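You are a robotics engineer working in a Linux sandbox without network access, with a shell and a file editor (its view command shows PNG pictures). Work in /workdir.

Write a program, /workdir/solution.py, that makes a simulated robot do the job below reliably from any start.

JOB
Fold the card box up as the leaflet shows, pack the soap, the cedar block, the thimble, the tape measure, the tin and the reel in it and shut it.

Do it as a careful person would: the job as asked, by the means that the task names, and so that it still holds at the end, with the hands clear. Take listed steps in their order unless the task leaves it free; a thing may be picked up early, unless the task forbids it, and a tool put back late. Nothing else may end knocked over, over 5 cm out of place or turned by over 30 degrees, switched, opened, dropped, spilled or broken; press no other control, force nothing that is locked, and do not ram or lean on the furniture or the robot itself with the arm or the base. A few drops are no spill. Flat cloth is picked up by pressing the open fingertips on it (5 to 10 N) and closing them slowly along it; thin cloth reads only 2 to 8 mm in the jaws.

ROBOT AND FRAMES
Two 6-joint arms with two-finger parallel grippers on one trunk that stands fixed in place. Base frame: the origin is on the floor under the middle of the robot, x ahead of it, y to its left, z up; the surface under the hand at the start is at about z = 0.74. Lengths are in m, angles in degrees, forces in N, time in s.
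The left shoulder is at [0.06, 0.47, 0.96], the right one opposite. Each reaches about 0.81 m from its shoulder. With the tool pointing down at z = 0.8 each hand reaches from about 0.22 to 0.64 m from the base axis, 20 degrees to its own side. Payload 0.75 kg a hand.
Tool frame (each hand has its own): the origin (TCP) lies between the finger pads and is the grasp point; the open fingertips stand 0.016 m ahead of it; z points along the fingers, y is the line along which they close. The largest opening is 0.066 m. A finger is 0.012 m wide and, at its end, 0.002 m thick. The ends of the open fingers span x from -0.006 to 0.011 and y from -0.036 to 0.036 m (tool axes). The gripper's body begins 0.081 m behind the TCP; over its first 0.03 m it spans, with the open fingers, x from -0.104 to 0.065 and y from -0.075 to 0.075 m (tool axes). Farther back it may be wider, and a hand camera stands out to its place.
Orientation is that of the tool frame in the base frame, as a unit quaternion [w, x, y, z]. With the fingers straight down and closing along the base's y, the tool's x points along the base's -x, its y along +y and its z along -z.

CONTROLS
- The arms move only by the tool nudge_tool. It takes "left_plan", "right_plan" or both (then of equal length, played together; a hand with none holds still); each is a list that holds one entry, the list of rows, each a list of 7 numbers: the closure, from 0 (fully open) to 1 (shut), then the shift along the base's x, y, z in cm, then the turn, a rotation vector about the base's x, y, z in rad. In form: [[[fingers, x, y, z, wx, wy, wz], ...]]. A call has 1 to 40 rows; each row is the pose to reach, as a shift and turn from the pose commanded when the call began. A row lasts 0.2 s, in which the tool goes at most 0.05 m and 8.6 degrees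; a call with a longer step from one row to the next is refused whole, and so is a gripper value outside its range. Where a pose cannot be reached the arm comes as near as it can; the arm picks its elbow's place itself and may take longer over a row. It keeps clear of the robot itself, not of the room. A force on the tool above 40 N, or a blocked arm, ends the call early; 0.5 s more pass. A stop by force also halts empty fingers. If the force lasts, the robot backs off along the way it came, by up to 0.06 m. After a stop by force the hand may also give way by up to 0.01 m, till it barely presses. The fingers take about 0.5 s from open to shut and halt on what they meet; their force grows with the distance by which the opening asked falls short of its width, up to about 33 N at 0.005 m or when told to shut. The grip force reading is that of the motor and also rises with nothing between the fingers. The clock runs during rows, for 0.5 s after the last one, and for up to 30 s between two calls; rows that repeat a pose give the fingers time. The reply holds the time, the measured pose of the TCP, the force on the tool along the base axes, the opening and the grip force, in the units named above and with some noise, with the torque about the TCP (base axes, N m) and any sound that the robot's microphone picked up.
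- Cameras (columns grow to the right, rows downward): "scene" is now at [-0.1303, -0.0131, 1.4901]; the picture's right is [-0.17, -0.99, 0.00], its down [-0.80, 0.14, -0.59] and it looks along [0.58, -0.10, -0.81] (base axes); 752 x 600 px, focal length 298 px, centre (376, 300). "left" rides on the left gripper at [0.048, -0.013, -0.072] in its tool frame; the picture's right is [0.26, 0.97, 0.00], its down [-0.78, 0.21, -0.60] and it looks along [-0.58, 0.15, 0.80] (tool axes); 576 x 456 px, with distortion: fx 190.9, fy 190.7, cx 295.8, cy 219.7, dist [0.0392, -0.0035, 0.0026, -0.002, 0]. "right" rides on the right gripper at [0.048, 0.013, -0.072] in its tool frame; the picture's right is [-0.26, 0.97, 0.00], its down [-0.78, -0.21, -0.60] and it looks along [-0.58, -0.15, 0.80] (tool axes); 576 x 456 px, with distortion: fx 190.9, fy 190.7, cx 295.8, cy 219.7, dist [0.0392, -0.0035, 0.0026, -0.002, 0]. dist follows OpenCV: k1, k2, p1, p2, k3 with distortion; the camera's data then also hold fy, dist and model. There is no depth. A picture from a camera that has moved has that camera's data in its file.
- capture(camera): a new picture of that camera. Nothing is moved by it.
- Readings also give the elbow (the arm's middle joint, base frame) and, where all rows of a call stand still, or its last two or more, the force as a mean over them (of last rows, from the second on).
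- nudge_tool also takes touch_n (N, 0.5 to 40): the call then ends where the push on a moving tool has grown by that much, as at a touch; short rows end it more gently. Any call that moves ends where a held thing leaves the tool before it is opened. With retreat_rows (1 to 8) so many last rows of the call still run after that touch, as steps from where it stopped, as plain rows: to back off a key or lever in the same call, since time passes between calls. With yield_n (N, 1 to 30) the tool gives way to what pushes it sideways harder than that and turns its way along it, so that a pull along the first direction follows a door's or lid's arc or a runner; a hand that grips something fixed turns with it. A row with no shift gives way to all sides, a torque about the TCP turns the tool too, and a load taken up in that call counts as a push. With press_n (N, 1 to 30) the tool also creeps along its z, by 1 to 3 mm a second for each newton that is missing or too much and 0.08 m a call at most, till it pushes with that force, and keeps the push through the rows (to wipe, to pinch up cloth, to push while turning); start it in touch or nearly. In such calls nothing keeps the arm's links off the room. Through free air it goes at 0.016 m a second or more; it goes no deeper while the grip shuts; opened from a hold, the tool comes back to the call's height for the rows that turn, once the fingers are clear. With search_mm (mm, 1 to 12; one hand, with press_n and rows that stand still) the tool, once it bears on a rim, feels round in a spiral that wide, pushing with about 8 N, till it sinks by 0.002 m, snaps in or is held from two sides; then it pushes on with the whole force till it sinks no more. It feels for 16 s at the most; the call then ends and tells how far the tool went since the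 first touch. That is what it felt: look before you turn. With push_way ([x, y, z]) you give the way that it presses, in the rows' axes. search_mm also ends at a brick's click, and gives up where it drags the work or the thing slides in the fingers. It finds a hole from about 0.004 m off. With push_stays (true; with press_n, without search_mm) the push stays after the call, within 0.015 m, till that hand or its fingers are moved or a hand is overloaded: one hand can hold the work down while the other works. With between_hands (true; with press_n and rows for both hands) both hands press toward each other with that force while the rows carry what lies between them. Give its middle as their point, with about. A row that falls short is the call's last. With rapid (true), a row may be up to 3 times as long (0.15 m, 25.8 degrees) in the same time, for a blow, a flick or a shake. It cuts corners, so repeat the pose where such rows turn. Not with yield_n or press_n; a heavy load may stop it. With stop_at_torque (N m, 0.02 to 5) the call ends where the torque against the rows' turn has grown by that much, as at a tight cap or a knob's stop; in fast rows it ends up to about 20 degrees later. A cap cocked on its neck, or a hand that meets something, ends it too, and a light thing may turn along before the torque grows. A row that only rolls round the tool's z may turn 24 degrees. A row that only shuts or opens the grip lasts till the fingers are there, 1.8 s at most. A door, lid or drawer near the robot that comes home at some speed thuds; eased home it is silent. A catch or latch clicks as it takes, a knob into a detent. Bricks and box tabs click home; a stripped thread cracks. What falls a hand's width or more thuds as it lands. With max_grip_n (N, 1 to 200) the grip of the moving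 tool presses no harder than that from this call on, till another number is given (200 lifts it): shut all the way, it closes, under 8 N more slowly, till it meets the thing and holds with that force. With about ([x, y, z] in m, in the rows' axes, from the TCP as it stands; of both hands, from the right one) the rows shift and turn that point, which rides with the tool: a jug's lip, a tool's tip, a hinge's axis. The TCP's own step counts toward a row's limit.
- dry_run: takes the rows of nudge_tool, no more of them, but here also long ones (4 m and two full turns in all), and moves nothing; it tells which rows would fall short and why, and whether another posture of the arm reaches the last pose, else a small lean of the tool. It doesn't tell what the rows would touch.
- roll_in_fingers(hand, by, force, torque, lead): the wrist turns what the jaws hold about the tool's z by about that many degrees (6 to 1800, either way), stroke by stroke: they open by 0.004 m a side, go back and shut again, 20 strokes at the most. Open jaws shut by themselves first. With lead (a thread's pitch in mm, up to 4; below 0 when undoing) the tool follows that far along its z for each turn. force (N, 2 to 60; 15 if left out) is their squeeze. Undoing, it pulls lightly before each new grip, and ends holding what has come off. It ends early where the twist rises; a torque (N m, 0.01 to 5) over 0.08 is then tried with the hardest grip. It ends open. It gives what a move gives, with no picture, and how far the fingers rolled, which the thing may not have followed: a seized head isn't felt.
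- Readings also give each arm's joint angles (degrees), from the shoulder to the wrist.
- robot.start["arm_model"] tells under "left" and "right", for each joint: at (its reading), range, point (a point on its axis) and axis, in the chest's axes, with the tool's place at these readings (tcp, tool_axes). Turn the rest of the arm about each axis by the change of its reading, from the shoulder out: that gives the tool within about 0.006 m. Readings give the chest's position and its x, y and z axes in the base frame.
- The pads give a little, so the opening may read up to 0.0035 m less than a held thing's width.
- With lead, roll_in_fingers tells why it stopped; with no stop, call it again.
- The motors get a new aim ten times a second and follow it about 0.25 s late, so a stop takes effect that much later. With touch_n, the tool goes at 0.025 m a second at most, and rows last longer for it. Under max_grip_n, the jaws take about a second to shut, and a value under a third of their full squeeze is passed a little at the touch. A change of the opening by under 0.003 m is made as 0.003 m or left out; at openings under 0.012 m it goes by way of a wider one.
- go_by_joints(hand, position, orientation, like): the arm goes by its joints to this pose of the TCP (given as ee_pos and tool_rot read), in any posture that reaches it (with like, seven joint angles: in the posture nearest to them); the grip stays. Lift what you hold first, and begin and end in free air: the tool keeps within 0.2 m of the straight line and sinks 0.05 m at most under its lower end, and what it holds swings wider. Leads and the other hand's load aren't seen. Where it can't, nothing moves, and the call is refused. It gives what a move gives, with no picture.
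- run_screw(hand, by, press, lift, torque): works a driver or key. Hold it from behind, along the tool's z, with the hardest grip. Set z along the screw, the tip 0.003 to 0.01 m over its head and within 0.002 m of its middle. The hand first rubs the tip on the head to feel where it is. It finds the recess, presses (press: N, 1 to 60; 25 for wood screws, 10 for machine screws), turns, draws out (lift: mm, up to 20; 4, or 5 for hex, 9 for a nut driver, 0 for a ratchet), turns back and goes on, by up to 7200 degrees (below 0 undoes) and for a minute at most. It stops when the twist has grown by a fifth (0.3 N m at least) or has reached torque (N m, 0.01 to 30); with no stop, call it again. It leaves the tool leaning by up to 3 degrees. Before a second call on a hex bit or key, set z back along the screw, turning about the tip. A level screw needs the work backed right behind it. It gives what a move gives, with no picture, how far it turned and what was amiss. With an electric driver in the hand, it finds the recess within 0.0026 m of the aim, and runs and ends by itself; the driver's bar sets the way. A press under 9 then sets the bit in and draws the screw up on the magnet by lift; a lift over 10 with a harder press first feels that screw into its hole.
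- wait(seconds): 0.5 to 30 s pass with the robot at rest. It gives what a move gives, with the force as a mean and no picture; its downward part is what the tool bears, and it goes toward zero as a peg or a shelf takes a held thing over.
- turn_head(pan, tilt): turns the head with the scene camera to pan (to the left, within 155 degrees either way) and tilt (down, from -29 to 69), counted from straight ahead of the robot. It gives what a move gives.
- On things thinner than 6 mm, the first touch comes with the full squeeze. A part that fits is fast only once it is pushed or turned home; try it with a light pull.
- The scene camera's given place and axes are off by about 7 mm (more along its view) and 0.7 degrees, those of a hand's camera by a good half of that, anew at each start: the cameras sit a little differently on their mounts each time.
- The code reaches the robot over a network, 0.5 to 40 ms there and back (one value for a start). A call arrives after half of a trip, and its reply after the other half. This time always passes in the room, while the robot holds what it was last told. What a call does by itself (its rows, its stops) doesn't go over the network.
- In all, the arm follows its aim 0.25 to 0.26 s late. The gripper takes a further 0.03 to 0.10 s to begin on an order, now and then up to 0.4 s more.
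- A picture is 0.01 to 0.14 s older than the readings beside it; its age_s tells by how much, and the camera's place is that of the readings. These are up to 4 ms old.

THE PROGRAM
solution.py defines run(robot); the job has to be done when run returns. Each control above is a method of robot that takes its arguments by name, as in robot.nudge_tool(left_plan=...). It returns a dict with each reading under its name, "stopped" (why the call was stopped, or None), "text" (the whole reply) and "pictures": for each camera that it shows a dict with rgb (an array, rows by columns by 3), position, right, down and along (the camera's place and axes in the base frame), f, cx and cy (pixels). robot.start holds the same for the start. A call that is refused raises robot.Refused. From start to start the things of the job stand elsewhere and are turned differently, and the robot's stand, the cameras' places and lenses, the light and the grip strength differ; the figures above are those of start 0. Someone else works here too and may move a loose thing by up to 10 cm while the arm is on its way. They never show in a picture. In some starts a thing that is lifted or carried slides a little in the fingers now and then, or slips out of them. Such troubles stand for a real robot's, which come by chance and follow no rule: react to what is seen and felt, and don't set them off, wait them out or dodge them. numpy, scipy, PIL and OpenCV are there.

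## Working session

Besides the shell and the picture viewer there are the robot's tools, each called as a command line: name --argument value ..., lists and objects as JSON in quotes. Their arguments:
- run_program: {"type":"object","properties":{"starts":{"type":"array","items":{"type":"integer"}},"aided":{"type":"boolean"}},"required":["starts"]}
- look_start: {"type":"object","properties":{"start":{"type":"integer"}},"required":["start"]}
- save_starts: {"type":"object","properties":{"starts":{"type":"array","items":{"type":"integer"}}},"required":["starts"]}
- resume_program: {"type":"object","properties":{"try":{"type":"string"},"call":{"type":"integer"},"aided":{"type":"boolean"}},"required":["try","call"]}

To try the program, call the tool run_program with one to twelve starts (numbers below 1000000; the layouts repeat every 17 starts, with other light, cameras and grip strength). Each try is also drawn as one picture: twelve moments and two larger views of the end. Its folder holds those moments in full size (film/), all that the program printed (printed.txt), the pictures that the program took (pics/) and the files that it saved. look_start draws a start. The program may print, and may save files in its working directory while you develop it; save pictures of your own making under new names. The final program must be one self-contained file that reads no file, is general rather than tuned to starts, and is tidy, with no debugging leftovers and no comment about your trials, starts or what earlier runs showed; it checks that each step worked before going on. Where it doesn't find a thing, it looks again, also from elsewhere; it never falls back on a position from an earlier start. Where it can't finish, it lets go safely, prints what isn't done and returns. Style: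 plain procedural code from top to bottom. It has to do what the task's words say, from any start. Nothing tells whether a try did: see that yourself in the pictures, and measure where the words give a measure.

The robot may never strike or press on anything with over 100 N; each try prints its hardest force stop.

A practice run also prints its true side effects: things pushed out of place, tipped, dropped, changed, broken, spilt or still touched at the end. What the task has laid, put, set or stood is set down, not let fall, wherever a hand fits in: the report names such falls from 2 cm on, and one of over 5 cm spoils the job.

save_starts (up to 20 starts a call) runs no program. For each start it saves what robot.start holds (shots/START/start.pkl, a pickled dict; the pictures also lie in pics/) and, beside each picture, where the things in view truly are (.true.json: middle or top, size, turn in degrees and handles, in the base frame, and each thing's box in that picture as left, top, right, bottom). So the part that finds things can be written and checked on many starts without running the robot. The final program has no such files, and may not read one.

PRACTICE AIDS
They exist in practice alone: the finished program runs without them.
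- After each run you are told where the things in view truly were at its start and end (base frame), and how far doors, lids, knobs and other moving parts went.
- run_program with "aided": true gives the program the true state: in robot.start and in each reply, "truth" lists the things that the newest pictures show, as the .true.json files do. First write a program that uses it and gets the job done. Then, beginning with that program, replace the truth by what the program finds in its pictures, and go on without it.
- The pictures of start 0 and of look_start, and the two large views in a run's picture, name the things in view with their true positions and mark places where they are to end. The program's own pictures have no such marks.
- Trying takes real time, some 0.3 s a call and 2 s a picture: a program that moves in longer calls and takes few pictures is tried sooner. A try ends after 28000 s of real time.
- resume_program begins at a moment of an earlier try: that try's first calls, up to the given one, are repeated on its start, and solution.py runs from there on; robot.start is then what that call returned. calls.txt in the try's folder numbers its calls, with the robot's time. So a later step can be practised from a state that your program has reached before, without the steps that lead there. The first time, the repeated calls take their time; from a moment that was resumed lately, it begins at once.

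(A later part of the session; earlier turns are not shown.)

View /workdir/dev/v.png

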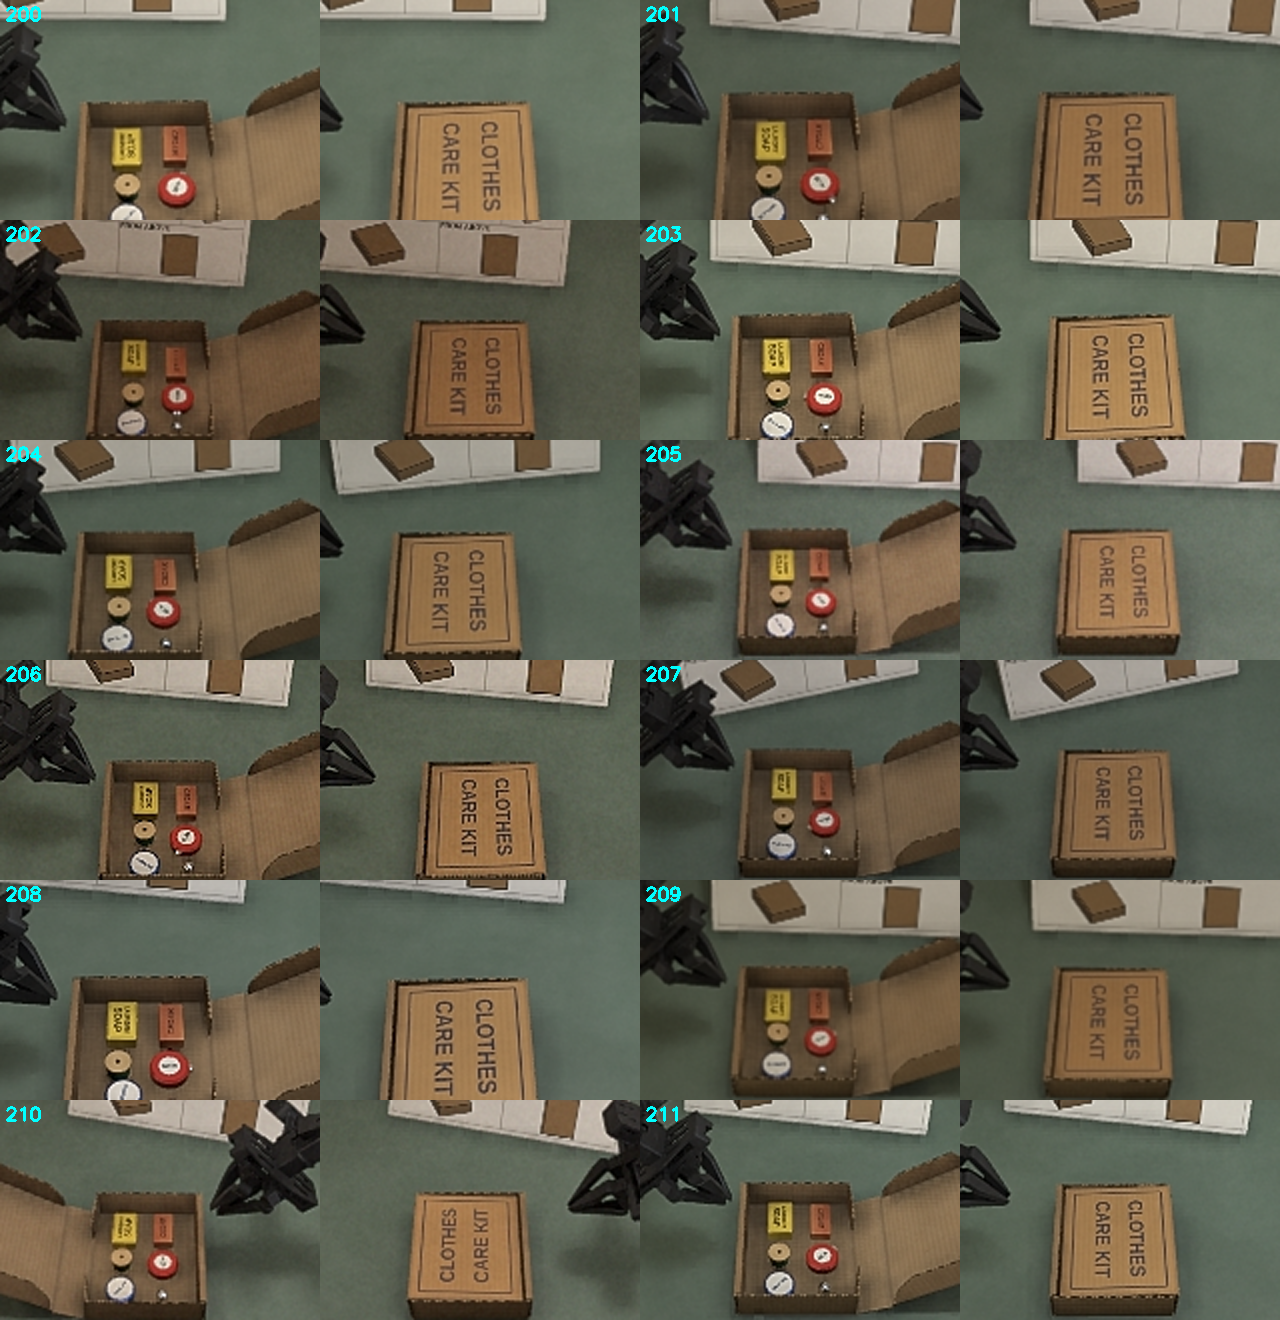

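```bash
cd /workdir && python3 - <<'E'
import glob,cv2,numpy as np
cells=[]
for s in (200,201,208):
    d=f'runs/104_start{s}'
    k=lambda p:int(p.split('/')[-1].split('_')[0])
    scenes=sorted(glob.glob(d+'/pics/*_scene.png'),key=k)
    hands=[p for p in sorted(glob.glob(d+'/pics/*.png'),key=k) if 'scene' not in p]
    a=cv2.resize(cv2.imread(scenes[-4])[270:400,300:464],(432,342),interpolation=cv2.INTER_CUBIC)
    cells.append(np.hstack([a,cv2.resize(cv2.imread(hands[-5]),(432,342)),cv2.resize(cv2.imread(hands[-1]),(432,342))]))
cv2.imwrite('dev/v.png',np.vstack(cells))
E
```

```text
(no output)
```

View /workdir/dev/v.png

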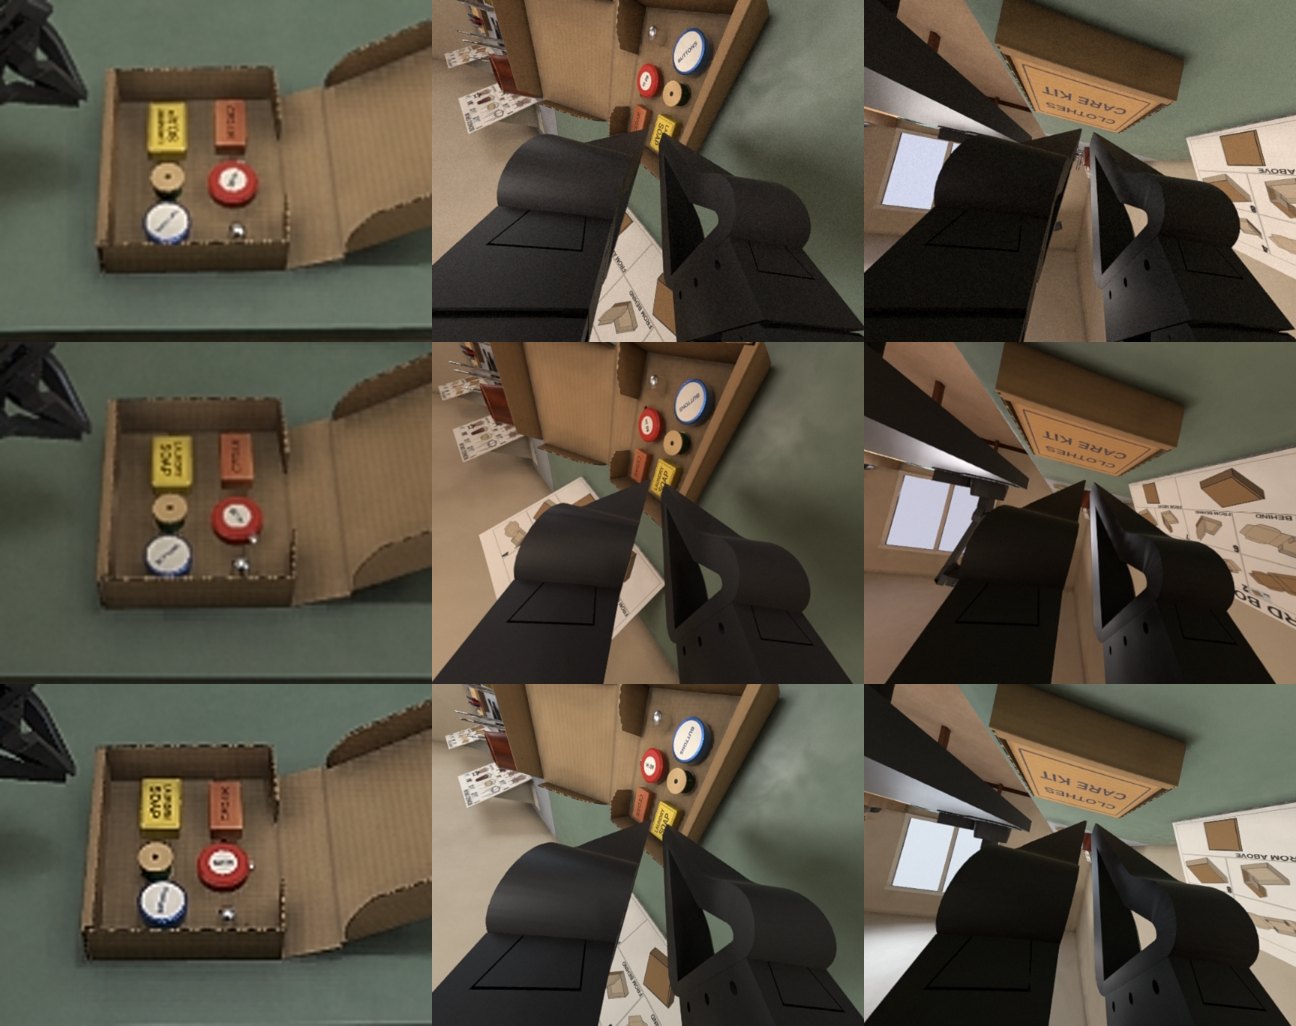

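```bash
cd /workdir && cat src/7_folding.py
```

```text
# ---------------------------------------------------------------- folding: sides, ears and front

def pinching(hand, end, tilt, roll, opening, inset, height, press):
    """A pose astride a side: the inner fingertip on the floor, inset from the flat side's edge, the outer one at that edge."""
    (c, s), (upright, lean), out, way = cs(roll), cs(tilt), ENDS[end] * X, inward(hand)
    point = out * (.145 - inset) - .066 * way + (height + .005 * lean) * UP
    return grip(point, (out * s - UP * c) * upright + way * lean, out * c + UP * s, opening, way, -press * UP)


def inset_of(hand, end):
    """How far a hand's inner fingertip is from the edge of the flat side."""
    return (at(*(.145 * ENDS[end] * X)) - here(hand)[0]) @ toward(ENDS[end] * X) + width(hand) / 2


def straddle(hand, end, tilts, roll):
    """Sets a hand astride a side, so that it can go on to this roll, and presses the floor down; returns its tilt."""
    def poses(tilt):
        return [pinching(hand, end, tilt, *terms)
                for terms in ((-5, OPEN, .06, .006, 3), (-5, OPEN, .065, .006, 2), (roll, .056, .06, .003, 0))]

    tilt = choose(hand, tilts, poses)[0]
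    move({hand: approach(hand, [tilt], poses, .008)[:2]}, step=.002)
    move({hand: [pinching(hand, end, tilt, -2, OPEN, inset_of(hand, end), .003, 4)]}, step=.002, turn=2)
    bear_down(hand, 19)
    return tilt


def crack(end):
    """Starts a side's fold.  The front hand pinches its bare edge against a finger on the floor and lifts it a little,
    so that the lid hand gets a deeper hold of the same kind, with which it bends the side up."""
    first, second = S['front'], S['lid']

    def pinch(hand, rolls):
        go(hand, grip=1., max_grip_n=11)
        status(hand, 'closed')
        poses = (pinching(hand, end, tilts[hand], roll, width(hand) - .006 * (roll / 26)**2, inset_of(hand, end), .003, 19)
                 for roll in rolls)
        return [(tip, tool, 1., push) for tip, tool, _, push in poses]

    for hand in SIDE:
        let_go(hand)
    stand_back(second)
    tilts = {first: straddle(first, end, (6, 9, 12, 15, 3), 10), second: straddle(second, end, (15, 18, 12, 21, 25), 26)}
    move({first: pinch(first, (0, 2, 4, 6, 7.5, 7.5)), second: [()] * 5 + [(None, None, 1.)]}, max_grip_n=11)
    status(first, 'pinched')
    path = pinch(second, range(2, 27, 3))
    go(first, grip=.05, push=-4 * UP)
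    move({second: path})
    call('wait', seconds=3)
    status(second, 'raised')
    S['state'][end + ' side'] = 18 * (width(second) > .035)
    go(second, grip=.05, push=NONE)
    for hand in (second, first):
        leave(hand, .07)


def sweep(end):
    """Gets a fingertip under a side and folds it well past upright."""
    hand, out, name, peak = S['front'], ENDS[end] * X, end + ' side', 134
    start = max(0, S['state'][name] - 18)

    def under(tilt, angle, radius, push):
        (c, s), (upright, lean) = cs(np.interp(angle, [40, 90], [-18, 0])), cs(tilt)
        point = out * (.0965 + radius * cs(angle)[0]) - .04 * Y + UP * (radius * cs(angle)[1] + .005 * lean + .0005)
        return grip(point, (out * s - UP * c) * upright + Y * lean, -out * c - UP * s, .03, -Y, push)

    def pushing(tilt, angle):
        (c, s), shove = cs(angle), np.interp(angle, [0, 25, 60], [4, 4, 0])
        push = np.interp(angle, [0, 15, 45], [.8, 2.5, 4.1]) * (UP * c - out * s) - shove * out
        return under(tilt, angle, np.interp(angle, [15, 50], [.0445, .0415]), push)

    def poses(tilt):
        return [under(tilt, start, .0545, NONE)] + [pushing(tilt, angle) for angle in np.linspace(start, peak, 30)]

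    tilt = choose(hand, range(0, 50, 5), poses)[0]
    path = approach(hand, [tilt], poses, .006)
    braced(hand, path[:2], step=.003)
    braced(hand, path[2:])
    S['state'][name] = peak - 8
    look(SIDE)
    tip, tool, opening, push = pushing(tilt, peak)
    braced(hand, [(tip, tool, opening, push)])
    finger = here(hand)[0] - at(*(.0815 * out))
    lag = peak - np.degrees(np.arctan2(finger[2] - .005 * cs(tilt)[1], finger @ toward(out)))
    status(hand, 'lag %.0f' % lag)
    braced(hand, [(tip, tool, opening, push * np.clip(1 + lag / 16, 1, 2))])
    call('wait', seconds=14)
    status(hand, 'peak')
    braced(hand, [under(tilt, peak - 20, .0415, -out), under(tilt, peak / 2, .0445, NONE)])
    S['state'][name] = 78


def fold_side(end):
    name = end + ' side'
    slide([max(.452, S['edge'] + .16) if end == 'near' else max(.352, S['edge'] + .04), .035, 0])
    if S['state'][name] < 9:
        crack(end)
    if S['state'][name] >= 9:
        hold_floor(S['lid'], .01 * ENDS[end])
        sweep(end)
        watch(name)


def fold_ear(name):
    """Pushes an ear round, low on its face, while the other hand holds the floor."""
    side, (x, y), (_, v) = CREASES[name]
    hand, s, peak = S['front' if v < 0 else 'lid'], np.sign(x), 140

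    def poses(tilt):
        def pose(angle, push):
            axes, origin = panel(name, {name: angle, side: np.interp(angle, [70, peak], [S['state'][side], 92])})
            fingers = -Y * v * cs(tilt)[1] - UP * cs(tilt)[0] - .14 * s * X
            return grip(axes @ [s * .113, y + v * .04, -.002] + origin, fingers, -s * X, .04, Y * v, axes[:, 2] * push)

        start = S['state'][name]
        return ([pose(start - 25, 0)] + [pose(a, 1.5) for a in np.linspace(start, peak, 20)]
                + [pose(a, 0) for a in np.linspace(peak - 15, peak - 70, 4)])

    slide([.413, .02, 0])
    hold_floor(OTHER[hand])
    path = approach(hand, (30, 35, 40, 25, 45, 50, 55, 20, 15), poses, .006, .06)
    move({hand: path[:-4]})
    call('wait', seconds=12)
    move({hand: path[-4:]})
    S['state'][name] = 86
    watch(name, side)


def slanted(y, z, slope, opening, push=NONE):
    """A pose of the front hand with its lower finger at this place of the box's middle plane."""
    c, s = cs(slope)
    return grip(np.array([0, y, z]), Y * c - UP * s, Y * s + UP * c, opening, X, push)


def fold_front():
    """The lid hand tips the card up, so that the front hand can take the front wall by its faces and raise it."""
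    hand, holder = S['front'], S['lid']

    def raised(angle):
        slope, (c, s) = np.interp(angle, [0, 40, 92], [45, 55, 92]), cs(angle)
        return slanted(-.0815 - .048 * c - .01 * cs(slope)[0], .0015 + .048 * s + .01 * cs(slope)[1], slope, 0, 5 * (s * Y + c * UP))

    if not S['clamp']:
        slide([max(.415, S['edge'] + .11), .02, 0])
    clamp(holder)
    rest = S['state']['near side']
    approach(hand, [45], lambda slope: [slanted(-.23, .003, slope, .06), raised(40), raised(92)], .002)
    move({holder: [wall_pose(rest, UP, .025)]}, step=.004)
    move({hand: [slanted(-.165, .003, 45, .06)]}, step=.008)
    move({holder: [wall_pose(rest, -4 * UP)]}, step=.004)
    press_wall(92, 10)
    braced(hand, [slanted(-.16, .002, 45, .03, 2 * Y - UP), slanted(-.138, .003, 45, .02, 3 * Y - UP)], step=.004)
    braced(hand, [slanted(-.14, .007, 45, 0, Y)], hold=4, max_grip_n=20)
    status(hand, 'front gripped')
    if width(hand) < .001:
        raise RuntimeError('the front wall is not in the fingers')
    braced(hand, [raised(angle) for angle in range(4, 93, 4)])
    call('wait', seconds=10)
    braced(hand, [raised(80), raised(70)])
    go(hand, grip=.5, push=NONE, hold=3)
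    leave(hand, .07)
    S['state'].update(front=51, inner=5)
    watch('front', 'inner')


def roll_wall():
    """Folds the inner wall over the ears with the upper finger while the lower one backs the front wall.
    A first push close to the top strip bends that strip; only then will the tabs reach down into their slots."""
    hand = S['front']

    def poses(lean):
        def pose(turn, radius, push):
            top = min(.85 * turn, 90)
            axes, origin = panel('inner', {'front': 90, 'top': top, 'inner': turn - top})
            point = axes @ [0, -.1365 - radius, 0] + origin
            c, s = cs(np.interp(turn, [50, 90, 155], [lean, 60, 90]))
            push = 4 * Y + (push * axes[2, 2] - max(0, axes[2, 1])) * UP
            return grip(point, Y * c - UP * s, -Y * s - UP * c, (point[1] + .083) / s, X, push)

        return ([slanted(-.21, .022, lean, .05), slanted(-.16, .024, lean, .05), slanted(-.125, .034, lean, .06, 2 * Y),
                 slanted(-.083, .036, lean, .048, 4 * Y)] + [pose(a, .018, np.interp(a, [60, 80], [3, 11])) for a in np.linspace(60, 114, 12)]
                + [pose(85, .024, 2), pose(80, .038, 1)] + [pose(a, .038, 6) for a in np.linspace(85, 158, 16)])

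    clamp(S['lid'])
    press_wall(92, 10)
    path = approach(hand, (42, 48), poses, 0, .04)
    S['state'].update(front=52, top=45, inner=45)
    braced(hand, path[:4], step=.006, max_grip_n=25)
    status(hand, 'roll up')
    braced(hand, path[4:-18], step=.004)
    status(hand, 'roll prebent')
    call('wait', seconds=5)
    braced(hand, path[-18:-16], step=.006)
    status(hand, 'roll back')
    braced(hand, path[-16:], step=.006)
    status(hand, 'roll end')
    latched = {**dict.fromkeys(('front', 'near side', 'far side', 'near front ear', 'far front ear'), 89.5), 'top': 80, 'inner': 99}
    if seat_tabs():
        S['state'].update(latched)
    go(hand, grip=.3, push=NONE, hold=3)
    leave(hand, .07)
    watch('front', 'inner')
    if S['state']['front'] > 80:
        S['state'].update(latched)


def seat_tabs():
    """The jaws sit astride front and inner wall.  Tilted back they lift the tabs over the floor,
    tilted forward and loosened they draw them down into their slots."""
    hand, S['clicks'] = S['front'], 0

    def tilt(angle, press):
        c, s = cs(angle)
        if not S['clicks']:
            go(hand, here(hand)[0], frame(toward(-UP * c - Y * s), toward(X)), 1., -press * UP, turn=3, hold=3, max_grip_n=200)
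            status(hand, 'tilt %d' % angle)

    for angle, press in ((7, 15), (10, 20), (10, 20), (13, 25), (13, 25)):
        tilt(0, 3)
        if not .006 < width(hand) < .034:
            break
        if width(hand) > .0105:
            tilt(-13, -1)
        tilt(angle, press)
        for squeeze in (18, 12, 8):
            if not S['clicks'] and width(hand) < .0125:
                go(hand, hold=2, max_grip_n=squeeze)
                status(hand, 'squeeze %d' % squeeze)
        if S['clicks']:
            return True
        go(hand, grip=closure(width(hand) + .006), push=NONE)
        move({hand: [slanted(-.083, .02, 90, width(hand) + .006, 2 * Y - 6 * UP)]}, step=.003, turn=3, hold=2)
        status(hand, 'roll anew')
    return False
```

```bash
cd /workdir && cat src/3_table.py src/4_about.py dev/droptest.py dev/e.py dev/sum.py
```

```text
# ---------------------------------------------------------------- the table and what stands on it

# length, width, height, whether round, and the test for its colours
THINGS = {
    'soap': (.058, .036, .020, False, lambda light, warm, grey, odd: (warm > .9) & (grey < -1.5)),
    'reel': (.030, .030, .024, True,
             lambda light, warm, grey, odd: (np.abs(odd) > 1).any(-1) & (warm < 1.45) & (grey < .3) & ((warm > .5) | (grey < -.7))),
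    'tin': (.042, .042, .019, True, lambda light, warm, grey, odd: (warm < -.5) | ((light > .3) & (warm < .6) & (grey > .4))),
    'cedar block': (.056, .030, .018, False, lambda light, warm, grey, odd: (warm > 1.45) & (grey > -.1) & (grey < 1.1)),
    'tape measure': (.046, .046, .017, True, lambda light, warm, grey, odd: (warm > 1.6) & (grey > 1.3)),
    'thimble': (.019, .019, .023, True,
                lambda light, warm, grey, odd: (odd[..., ::2] > .7).all(-1) & (light > -.15) & (warm < .9) & (grey > .2))}
SCENE_SLACK = [.015, .01, .02, .012, .012, .012]


def top_view(view, x_range, y_range, height, step):
    """The picture as seen from above at this height: the grid's points and the image on it."""
    x, y = np.meshgrid(np.arange(*x_range, step), np.arange(*y_range, step), indexing='ij')
    points = np.dstack([x, y, np.full_like(x, TABLE + height)])
    return points, sample(view['image'], project(view, points, *camera(view, S['state'])))


def disc(radius):
    return cv2.getStructuringElement(cv2.MORPH_ELLIPSE, (2 * int(radius) + 1,) * 2)


def largest(mask):
    count, labels, stats, _ = cv2.connectedComponentsWithStats(mask.astype(np.uint8))
    if count < 2:
        raise RuntimeError('nothing of the expected colour is in the picture')
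    return labels == 1 + stats[1:, cv2.CC_STAT_AREA].argmax()


def survey(view):
    """Finds the table's edges and the leaflet; returns the points of the table that card covers."""
    points, image = top_view(view, (.18, .85), (-.75, .75), 0, .003)
    table = cv2.morphologyEx(is_table(image).astype(np.uint8), cv2.MORPH_OPEN, disc(2)) > 0
    x, y = points[:, 0, 0], points[0, :, 1]
    S['edge'] = x[table[:, np.abs(y) < .45].mean(1) > .2].min()
    across = y[table[(x > S['edge']) & (x < S['edge'] + .3)].mean(0) > .3]
    S['ends'] = across.min(), across.max()
    white = (image[..., 0] > np.median(image[table, 0]) + .4) & (image[..., 2] > .4) & (np.abs(points[..., 1]) < .4)
    leaflet = points[largest(cv2.morphologyEx(white.astype(np.uint8), cv2.MORPH_CLOSE, disc(1)))]
    S['leaflet outline'] = cv2.convexHull(leaflet[:, :2].astype(np.float32))[:, 0]
    card = is_card(image) & (points[..., 0] > S['edge'] + .01) & (np.abs(points[..., 1]) < .4)
    return points[largest(cv2.morphologyEx(card.astype(np.uint8), cv2.MORPH_OPEN, disc(2)))][:, :2]


def find_blank(view):
    """Finds the flat blank, and by the side on which its lid lies gives each hand its part."""
    covered = survey(view)
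    axis = np.linalg.eigh(np.cov(covered.T))[1][:, 1]
    found = []
    for hand, m in SIDE.items():
        S['front'] = hand
        lid_way = axis * -np.sign(m * axis[1])
        middle = covered.mean(0) - .06 * lid_way
        S['state'] = {**unfitted(), 'pose': np.array([middle[0], m * middle[1], np.degrees(np.arcsin(lid_way[0]))])}
        refine([view], {'pose': [.03, .03, 8], 'scene mount': SCENE_SLACK}, (12, 8, 5, 3))
        found.append((agreement([view], S['state']), hand, S['state']))
    _, S['front'], S['state'] = max(found, key=lambda f: f[0])
    S['lid'] = OTHER[S['front']]
    return matched([view]) > .8


def outside_of(outline, points):
    """How far each point lies outside a convex outline (counter-clockwise)."""
    sides = unit(np.roll(outline, -1, 0) - outline)
    normals = np.column_stack([sides[:, 1], -sides[:, 0]])
    return (points[..., :2] @ normals.T - (normals * outline).sum(1)).max(-1)


def others(name):
    """The places of the other things, on the table or in the box."""
    places = {**S['spots'], **{other: at(*place) for other, place in S['packed'].items()}}
    return {other: place[:2] for other, place in places.items() if other != name}


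def locate(name, view, near=None):
    """Where the picture shows a thing, near a place or anywhere on the table: (x, y, turn) or None.
    A thing that has slipped from the fingers may also lie on flat card."""
    length, breadth, height, _, colours = THINGS[name]
    level = height / 2
    if name == 'thimble':  # it mirrors the table, so only its dome stands out
        length, breadth, height, level = .014, .014, .005, .020
    step = .002 if view['name'] == 'scene' else .001
    window = ((.18, .81), (-.75, .75)) if near is None else near[:2, None] + [-.15, .15]
    points, image = top_view(view, *window, level, step)
    origin = camera(view, S['state'])[0]
    levels = np.clip(image * [40, 30, 30] + [0, 100, 128], 0, 255).astype(np.uint8)
    usual = (cv2.medianBlur(levels, 2 * int(.026 / step) + 1) - np.array([0, 100, 128])) / [40, 30, 30]
    odd = (image - usual) / [.13, .3, .35]
    mask = colours(image[..., 0] - np.median(image[..., 0][is_table(image)]), image[..., 1], image[..., 2], odd)
    rays, placed = points[::2, ::2] - origin, placements(S['state'])
    behind = cast(placed, origin, rays.reshape(-1, 3))[0].reshape(rays.shape[:2])
    behind = cv2.resize(behind.astype(np.int16), mask.shape[::-1], interpolation=cv2.INTER_NEAREST)
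    card = (behind >= 0) & (placed[behind, 2, 2] > .99) & (name in S['on_the_way'])
    box = cv2.dilate(((behind >= 0) & ~card).astype(np.uint8), disc(.004 / step))
    ground = origin + (points - origin) * (TABLE - origin[2]) / (TABLE + level - origin[2])
    mask &= ((points[..., :2] > [S['edge'], S['ends'][0]]).all(-1) & (points[..., :2] < [S['edge'] + .55, S['ends'][1]]).all(-1)
             & (outside_of(S['leaflet outline'], ground) > .004) & (box == 0))
    for other, place in others(name).items():
        if name == 'thimble' or other in S['packed']:
            mask &= np.linalg.norm(points[..., :2] - place, axis=-1) > .5 * THINGS[other][1] + .008
    core, inner, ring = (disc(r / step) for r in (.55 * breadth, .5 * length + .009, .5 * length + .018))
    ring -= np.pad(inner, (len(ring) - len(inner)) // 2)
    strange = sum(~(is_table(values) | (card & is_card(values))) for values in (usual, image))
    clutter = 1.3 * mask + (.5 if name == 'thimble' else .25) * strange + .1 * card
    score = (cv2.filter2D(mask.astype(np.float32), -1, core / core.sum())
             - cv2.filter2D(clutter.astype(np.float32), -1, ring / ring.sum()))
    middle = points[np.unravel_index(score.argmax(), score.shape)]
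    if score.max() < .2:
        return None
    distance = np.linalg.norm(points - middle, axis=-1)
    labels = cv2.connectedComponents((mask & (distance < .6 * length + .014)).astype(np.uint8))[1]
    blob = np.isin(labels, labels[mask & (distance < .55 * breadth)])
    moments = cv2.moments(cv2.convexHull(points[blob][:, :2].astype(np.float32)))
    slant = height * (middle - origin)[:2] / (origin[2] - middle[2])
    if not (.12 if name == 'thimble' else .3) < moments['m00'] / (breadth * (length + np.linalg.norm(slant))) < 1.7:
        return None
    spread = np.array([[moments['mu20'], moments['mu11']], [moments['mu11'], moments['mu02']]]) / moments['m00']
    long_way = np.linalg.eigh(spread - np.outer(slant, slant) / 12)[1][:, 1]
    return np.array([moments['m10'] / moments['m00'], moments['m01'] / moments['m00'],
                     np.degrees(np.arctan2(long_way[1], long_way[0]))])


# ---------------------------------------------------------------- getting about

def clear_height():
    """How high over the table the fingertips travel, given how tall the box is."""
    if 'pose' not in S['state']:
        return .17
    return max(.13, rim()[:, 2].max() - TABLE + .035)


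def way_up(hand, pose, straight):
    """Two poses over this one: straight up, and at travelling height drawn toward the shoulder."""
    tip, tool = pose[:2]
    more = max(0, TABLE + clear_height() - tip[2] - straight)
    inward = unit([.06 - tip[0], .47 * SIDE[hand] - tip[1], 0])
    return [(tip + straight * UP, tool), (tip + (straight + more) * UP + .3 * more * inward, tool)]


def posture(hand, poses, twists=(0, np.pi)):
    """Joint angles from which the arm can go through these poses clear of the furniture, or None."""
    margin = np.array([.07, .035, .07, .07, .07, .07])
    for twist in twists:
        path = [np.array([0, 0, 0, twist, 0, 0])]
        for tip, tool, *_ in poses:
            q = inverse(hand, tip, tool, path[-1])
            if q is None:
                break
            q, (x, y, z) = q - S['state'][hand], (tip + BODY @ tool.T).T
            if (np.any(q < LIMITS[:, 0] + margin) or np.any(q > LIMITS[:, 1] - margin) or abs(q[4]) < .22
                    or (len(path) > 1 and (np.abs(q - path[-1]).max() > 2 or q[4] * path[-1][4] < 0))
                    or q[2] < .38 or z.min() < TABLE + .004 or np.any((x < .195) & (z < .85))
                    or outside_of(S['leaflet outline'], np.column_stack([x - .2 * (z - TABLE), y])).min() < .005):
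                break
            path.append(q)
        else:
            return path[1]
    return None


def leave(hand, straight=.04):
    """Lets go of any push and lifts the hand to travelling height."""
    tip = S['aim'][hand][0]
    if tip[2] < TABLE + clear_height() - .005:
        straight = min(straight, TABLE + clear_height() - tip[2])
        low, high = way_up(hand, S['aim'][hand], straight)
        path = [(tip + .005 * UP, None, None, NONE), low, high]
        move({hand: path if posture(hand, [high], S['q'][hand][3:4]) is not None else path[:2]}, step=.03)


def arrive(hand, pose, near, straight):
    """Comes to a halt this far straight over the pose."""
    low, high = way_up(hand, pose, straight)
    leave(hand)
    jump(hand, *high, near)
    move({hand: [(*high, pose[2]), low]}, step=.03)


def reachable(hand, options, poses, straight):
    """The options whose poses the arm can reach from above and leave again, each with the posture for it."""
    for option in options:
        path = poses(option)
        near = posture(hand, way_up(hand, path[0], straight)[::-1] + path + way_up(hand, path[-1], .04)[:1])
        if near is not None:
            yield option, near


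def choose(hand, options, poses, straight=.05):
    for choice in reachable(hand, options, poses, straight):
        return choice
    raise RuntimeError(f'the {hand} hand finds no way to reach its work')


def confirm(hands, creases=()):
    """Looks at a box that should be about where it was."""
    before = S['state']['pose']
    look(hands, creases)
    if np.linalg.norm((S['state']['pose'] - before)[:2]) > .015:
        raise RuntimeError('the box has moved')


def approach(hand, options, poses, gap=0, straight=.05):
    """Takes the hand to gap over the start of a path, which a look from nearby corrects; returns that path."""
    option, near = choose(hand, options, poses, straight)
    arrive(hand, poses(option)[0], near, straight)
    confirm([hand])
    path = poses(option)
    go(hand, path[0][0] + gap * UP, path[0][1])
    settle(hand)
    return path


def stand_back(hand):
    """Takes the hand out of the scene camera's view of the table."""
    tip = here(hand)[0]
    if tip[2] < 1.03 or abs(tip[1]) < .45:
        leave(hand)
        jump(hand, np.array([.33, .5 * SIDE[hand], 1.06]), frame(-UP, -X))


def overview():
    for hand in SIDE:
        stand_back(hand)
    return take('scene')


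def unfitted():
    """The state before any picture: all creases flat, no errors in the joint readings or the cameras' mounts."""
    return {**dict.fromkeys(CREASES, 0.), **{key: np.zeros(6) for key in (*SIDE, 'left mount', 'right mount', 'scene mount')}}


def calibrate():
    """Finds the blank, and from views of it how the cameras and the joint readings are off."""
    S['state'] = unfitted()
    for hand in SIDE:
        resume(hand)
    for pan, tilt in ((0, 50), (8, 56), (-8, 44)):
        call('turn_head', pan=pan, tilt=tilt)
        views = [overview()]
        if find_blank(views[0]):
            break
    else:
        raise RuntimeError('the blank was not found')
    for hand, s in SIDE.items():
        for tip, fingers, side in (((.36, .16, .90), (.2, -.5, -1), (-1, 0, 0)), ((.40, .07, .87), (0, -.5, -1), (0, 1, 0)),
                                   ((.42, .10, .88), (0, -.8, -1), (1, 1.2, 0)), ((.40, .14, .85), (0, -1.2, -1), (0, 1, 0)),
                                   ((.33, .02, .88), (.6, -.4, -1), (-1, 0, 0))):
            jump(hand, np.multiply(tip, [1, s, 1]), frame(np.multiply(fingers, [1, s, 1]), np.multiply(side, [1, s, 1])))
            views.append(take(hand))
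        S['state'][hand + ' mount'] = finger_mount(views[-5:])
        stand_back(hand)
    arm = np.radians([1, .5, .5, 3, 3, 3])
    for reaches in ((35, 25, 15, 10, 6, 4, 3), (50, 35, 20, 12, 6, 4, 3)):
        refine(views, {'pose': [.02, .02, 3], 'left': arm, 'right': arm, 'scene mount': SCENE_SLACK}, reaches)
        if min(matched([view]) for view in views) > .5:
            survey(views[0])
            return True
    raise RuntimeError('the cameras do not agree on the blank')


# drops some things on purpose on their way into the box, to test the recovery
_move=move; _pack=pack
def pack(name):
    if 'drops' not in D:
        seed=int(1e4*abs(S['robot'].start['pictures']['scene']['position'][0]))+int(1e4*abs(S['robot'].start['left_ee_pos'][1])); g=np.random.default_rng(seed)
        F=[k for k in SLOTS if SLOTS[k][1]==S['front']]; L=[k for k in SLOTS if k not in F]; g.shuffle(L)
        D['drops']={F[g.integers(3)]:g.choice([-.125,-.105,-.06,-.045]),L[0]:g.choice([.31,.28]),L[1]:g.choice([.22,.16,.10,.06])}; log('PRINT drops',D['drops'])
    D['name']=name
    try: return _pack(name)
    finally: D['name']=None
def move(paths,*a,**k):
    y=D.get('drops',{}).get(D.get('name'))
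    if k.get('loaded') and y is not None and traceback.extract_stack()[-2].name=='pick' and traceback.extract_stack()[-3].name=='pack':
        (h,P),=paths.items(); ys=[in_box_frame(p[0])[1] for p in P]; s=np.sign(y); i=next((i for i,v in enumerate(ys) if s*v<s*y),None)
        if i:
            del D['drops'][D['name']]; t=(y-ys[i-1])/(ys[i]-ys[i-1])
            _move({h:P[:i]+[(P[i-1][0]+t*(P[i][0]-P[i-1][0]),P[i][1])]},*a,**k); go(h,grip=.05,hold=2,max_grip_n=200); go(h,grip=1.,hold=2,max_grip_n=10); call('capture',camera='scene'); call('capture',camera=h)
            tr=D['T'][D['name']]; raise RuntimeError('TEST DROP at %.3f -> %s tilt %s%s'%(y,np.round(in_box_frame(tr['centre']),3),tr['tilt'],'' if tr['n']>=D['n']-1 else ' (stale)'))
    return _move(paths,*a,**k)
_status=status
def status(h,tag=''):
    if D['T'] and tag in('raised back','lowered','near','steered','entered','held','down','lifted'):
        n=D['n']; call('capture',camera='scene'); call('capture',camera=S['front']); tag+=' '+' '.join('%s %.1f'%(short(k),D['T'][tname(k)]['now']) for k in('top','back','lid','flap','near wing','far wing') if D['T'].get(tname(k),{'n':0})['n']>n)+' box %.4f %.4f'%tuple(D['T']['card box']['centre'][:2])
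    if D['T'] and tag in('raised','pinched'):
        n=D['n']; call('capture',camera='scene'); call('capture',camera=S['front']); tag+=' '+' '.join('%s %.1f'%(short(k),D['T'][tname(k)]['now']) for k in('near side','far side') if D['T'].get(tname(k),{'n':0})['n']>n)
    _status(h,tag)
_status2=status
def status(h,tag=''):
    if D['T'] and tag[:4] in('roll','tilt') and globals().get('SEAT'):
        n=D['n']; call('capture',camera='scene'); call('capture',camera=S['front']); tag+=' '+' '.join('%s %.0f'%(short(k),D['T'][tname(k)]['now']) for k in('front','top','inner','near front ear','far front ear') if D['T'].get(tname(k),{'n':0})['n']>n)
    _status2(h,tag)
# sum.py N : short summary of the last N runs: per step time, retries and notable lines
import sys,glob,re
for d in sorted(glob.glob('/workdir/runs/*'))[-int(sys.argv[1]):]:
    L=open(d+'/log.txt').read().split('\n'); print('==',d.split('/')[-1]); t0=0; o=[]; last=''
    for l in L:
        w=l.split()
        if len(w)<3: continue
        if w[2]=='look' and '|' in l and l.split('|')[1].strip(): last=l.split('|')[1].strip()
        if w[2]=='MARK':
            t=int(w[1][:-1]); name=' '.join(w[3:]); o.append('%s@%s %ds%s'%(name.replace('fold_','').replace('near','n').replace('far','f').replace('pack ',''),w[0],t-t0,' ['+last+']' if last and not name.startswith('pack') else '')); t0=t; last=''
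        elif re.search('PRINT|REFUSED|thud|crack|passed its limit|blocked',l): o.append('\n   * '+l[:170]+'\n  ')
        elif w[2]=='raised' and w[3]!='back': o.append('(%s %s)'%(w[3],w[4]))
        elif w[2]=='tilt' and w[3]=='0': o.append('(c)')
        elif w[2]=='lifted': o.append('(%s)'%' '.join(w[3:w.index('box')]))
    print('; '.join(o))
```

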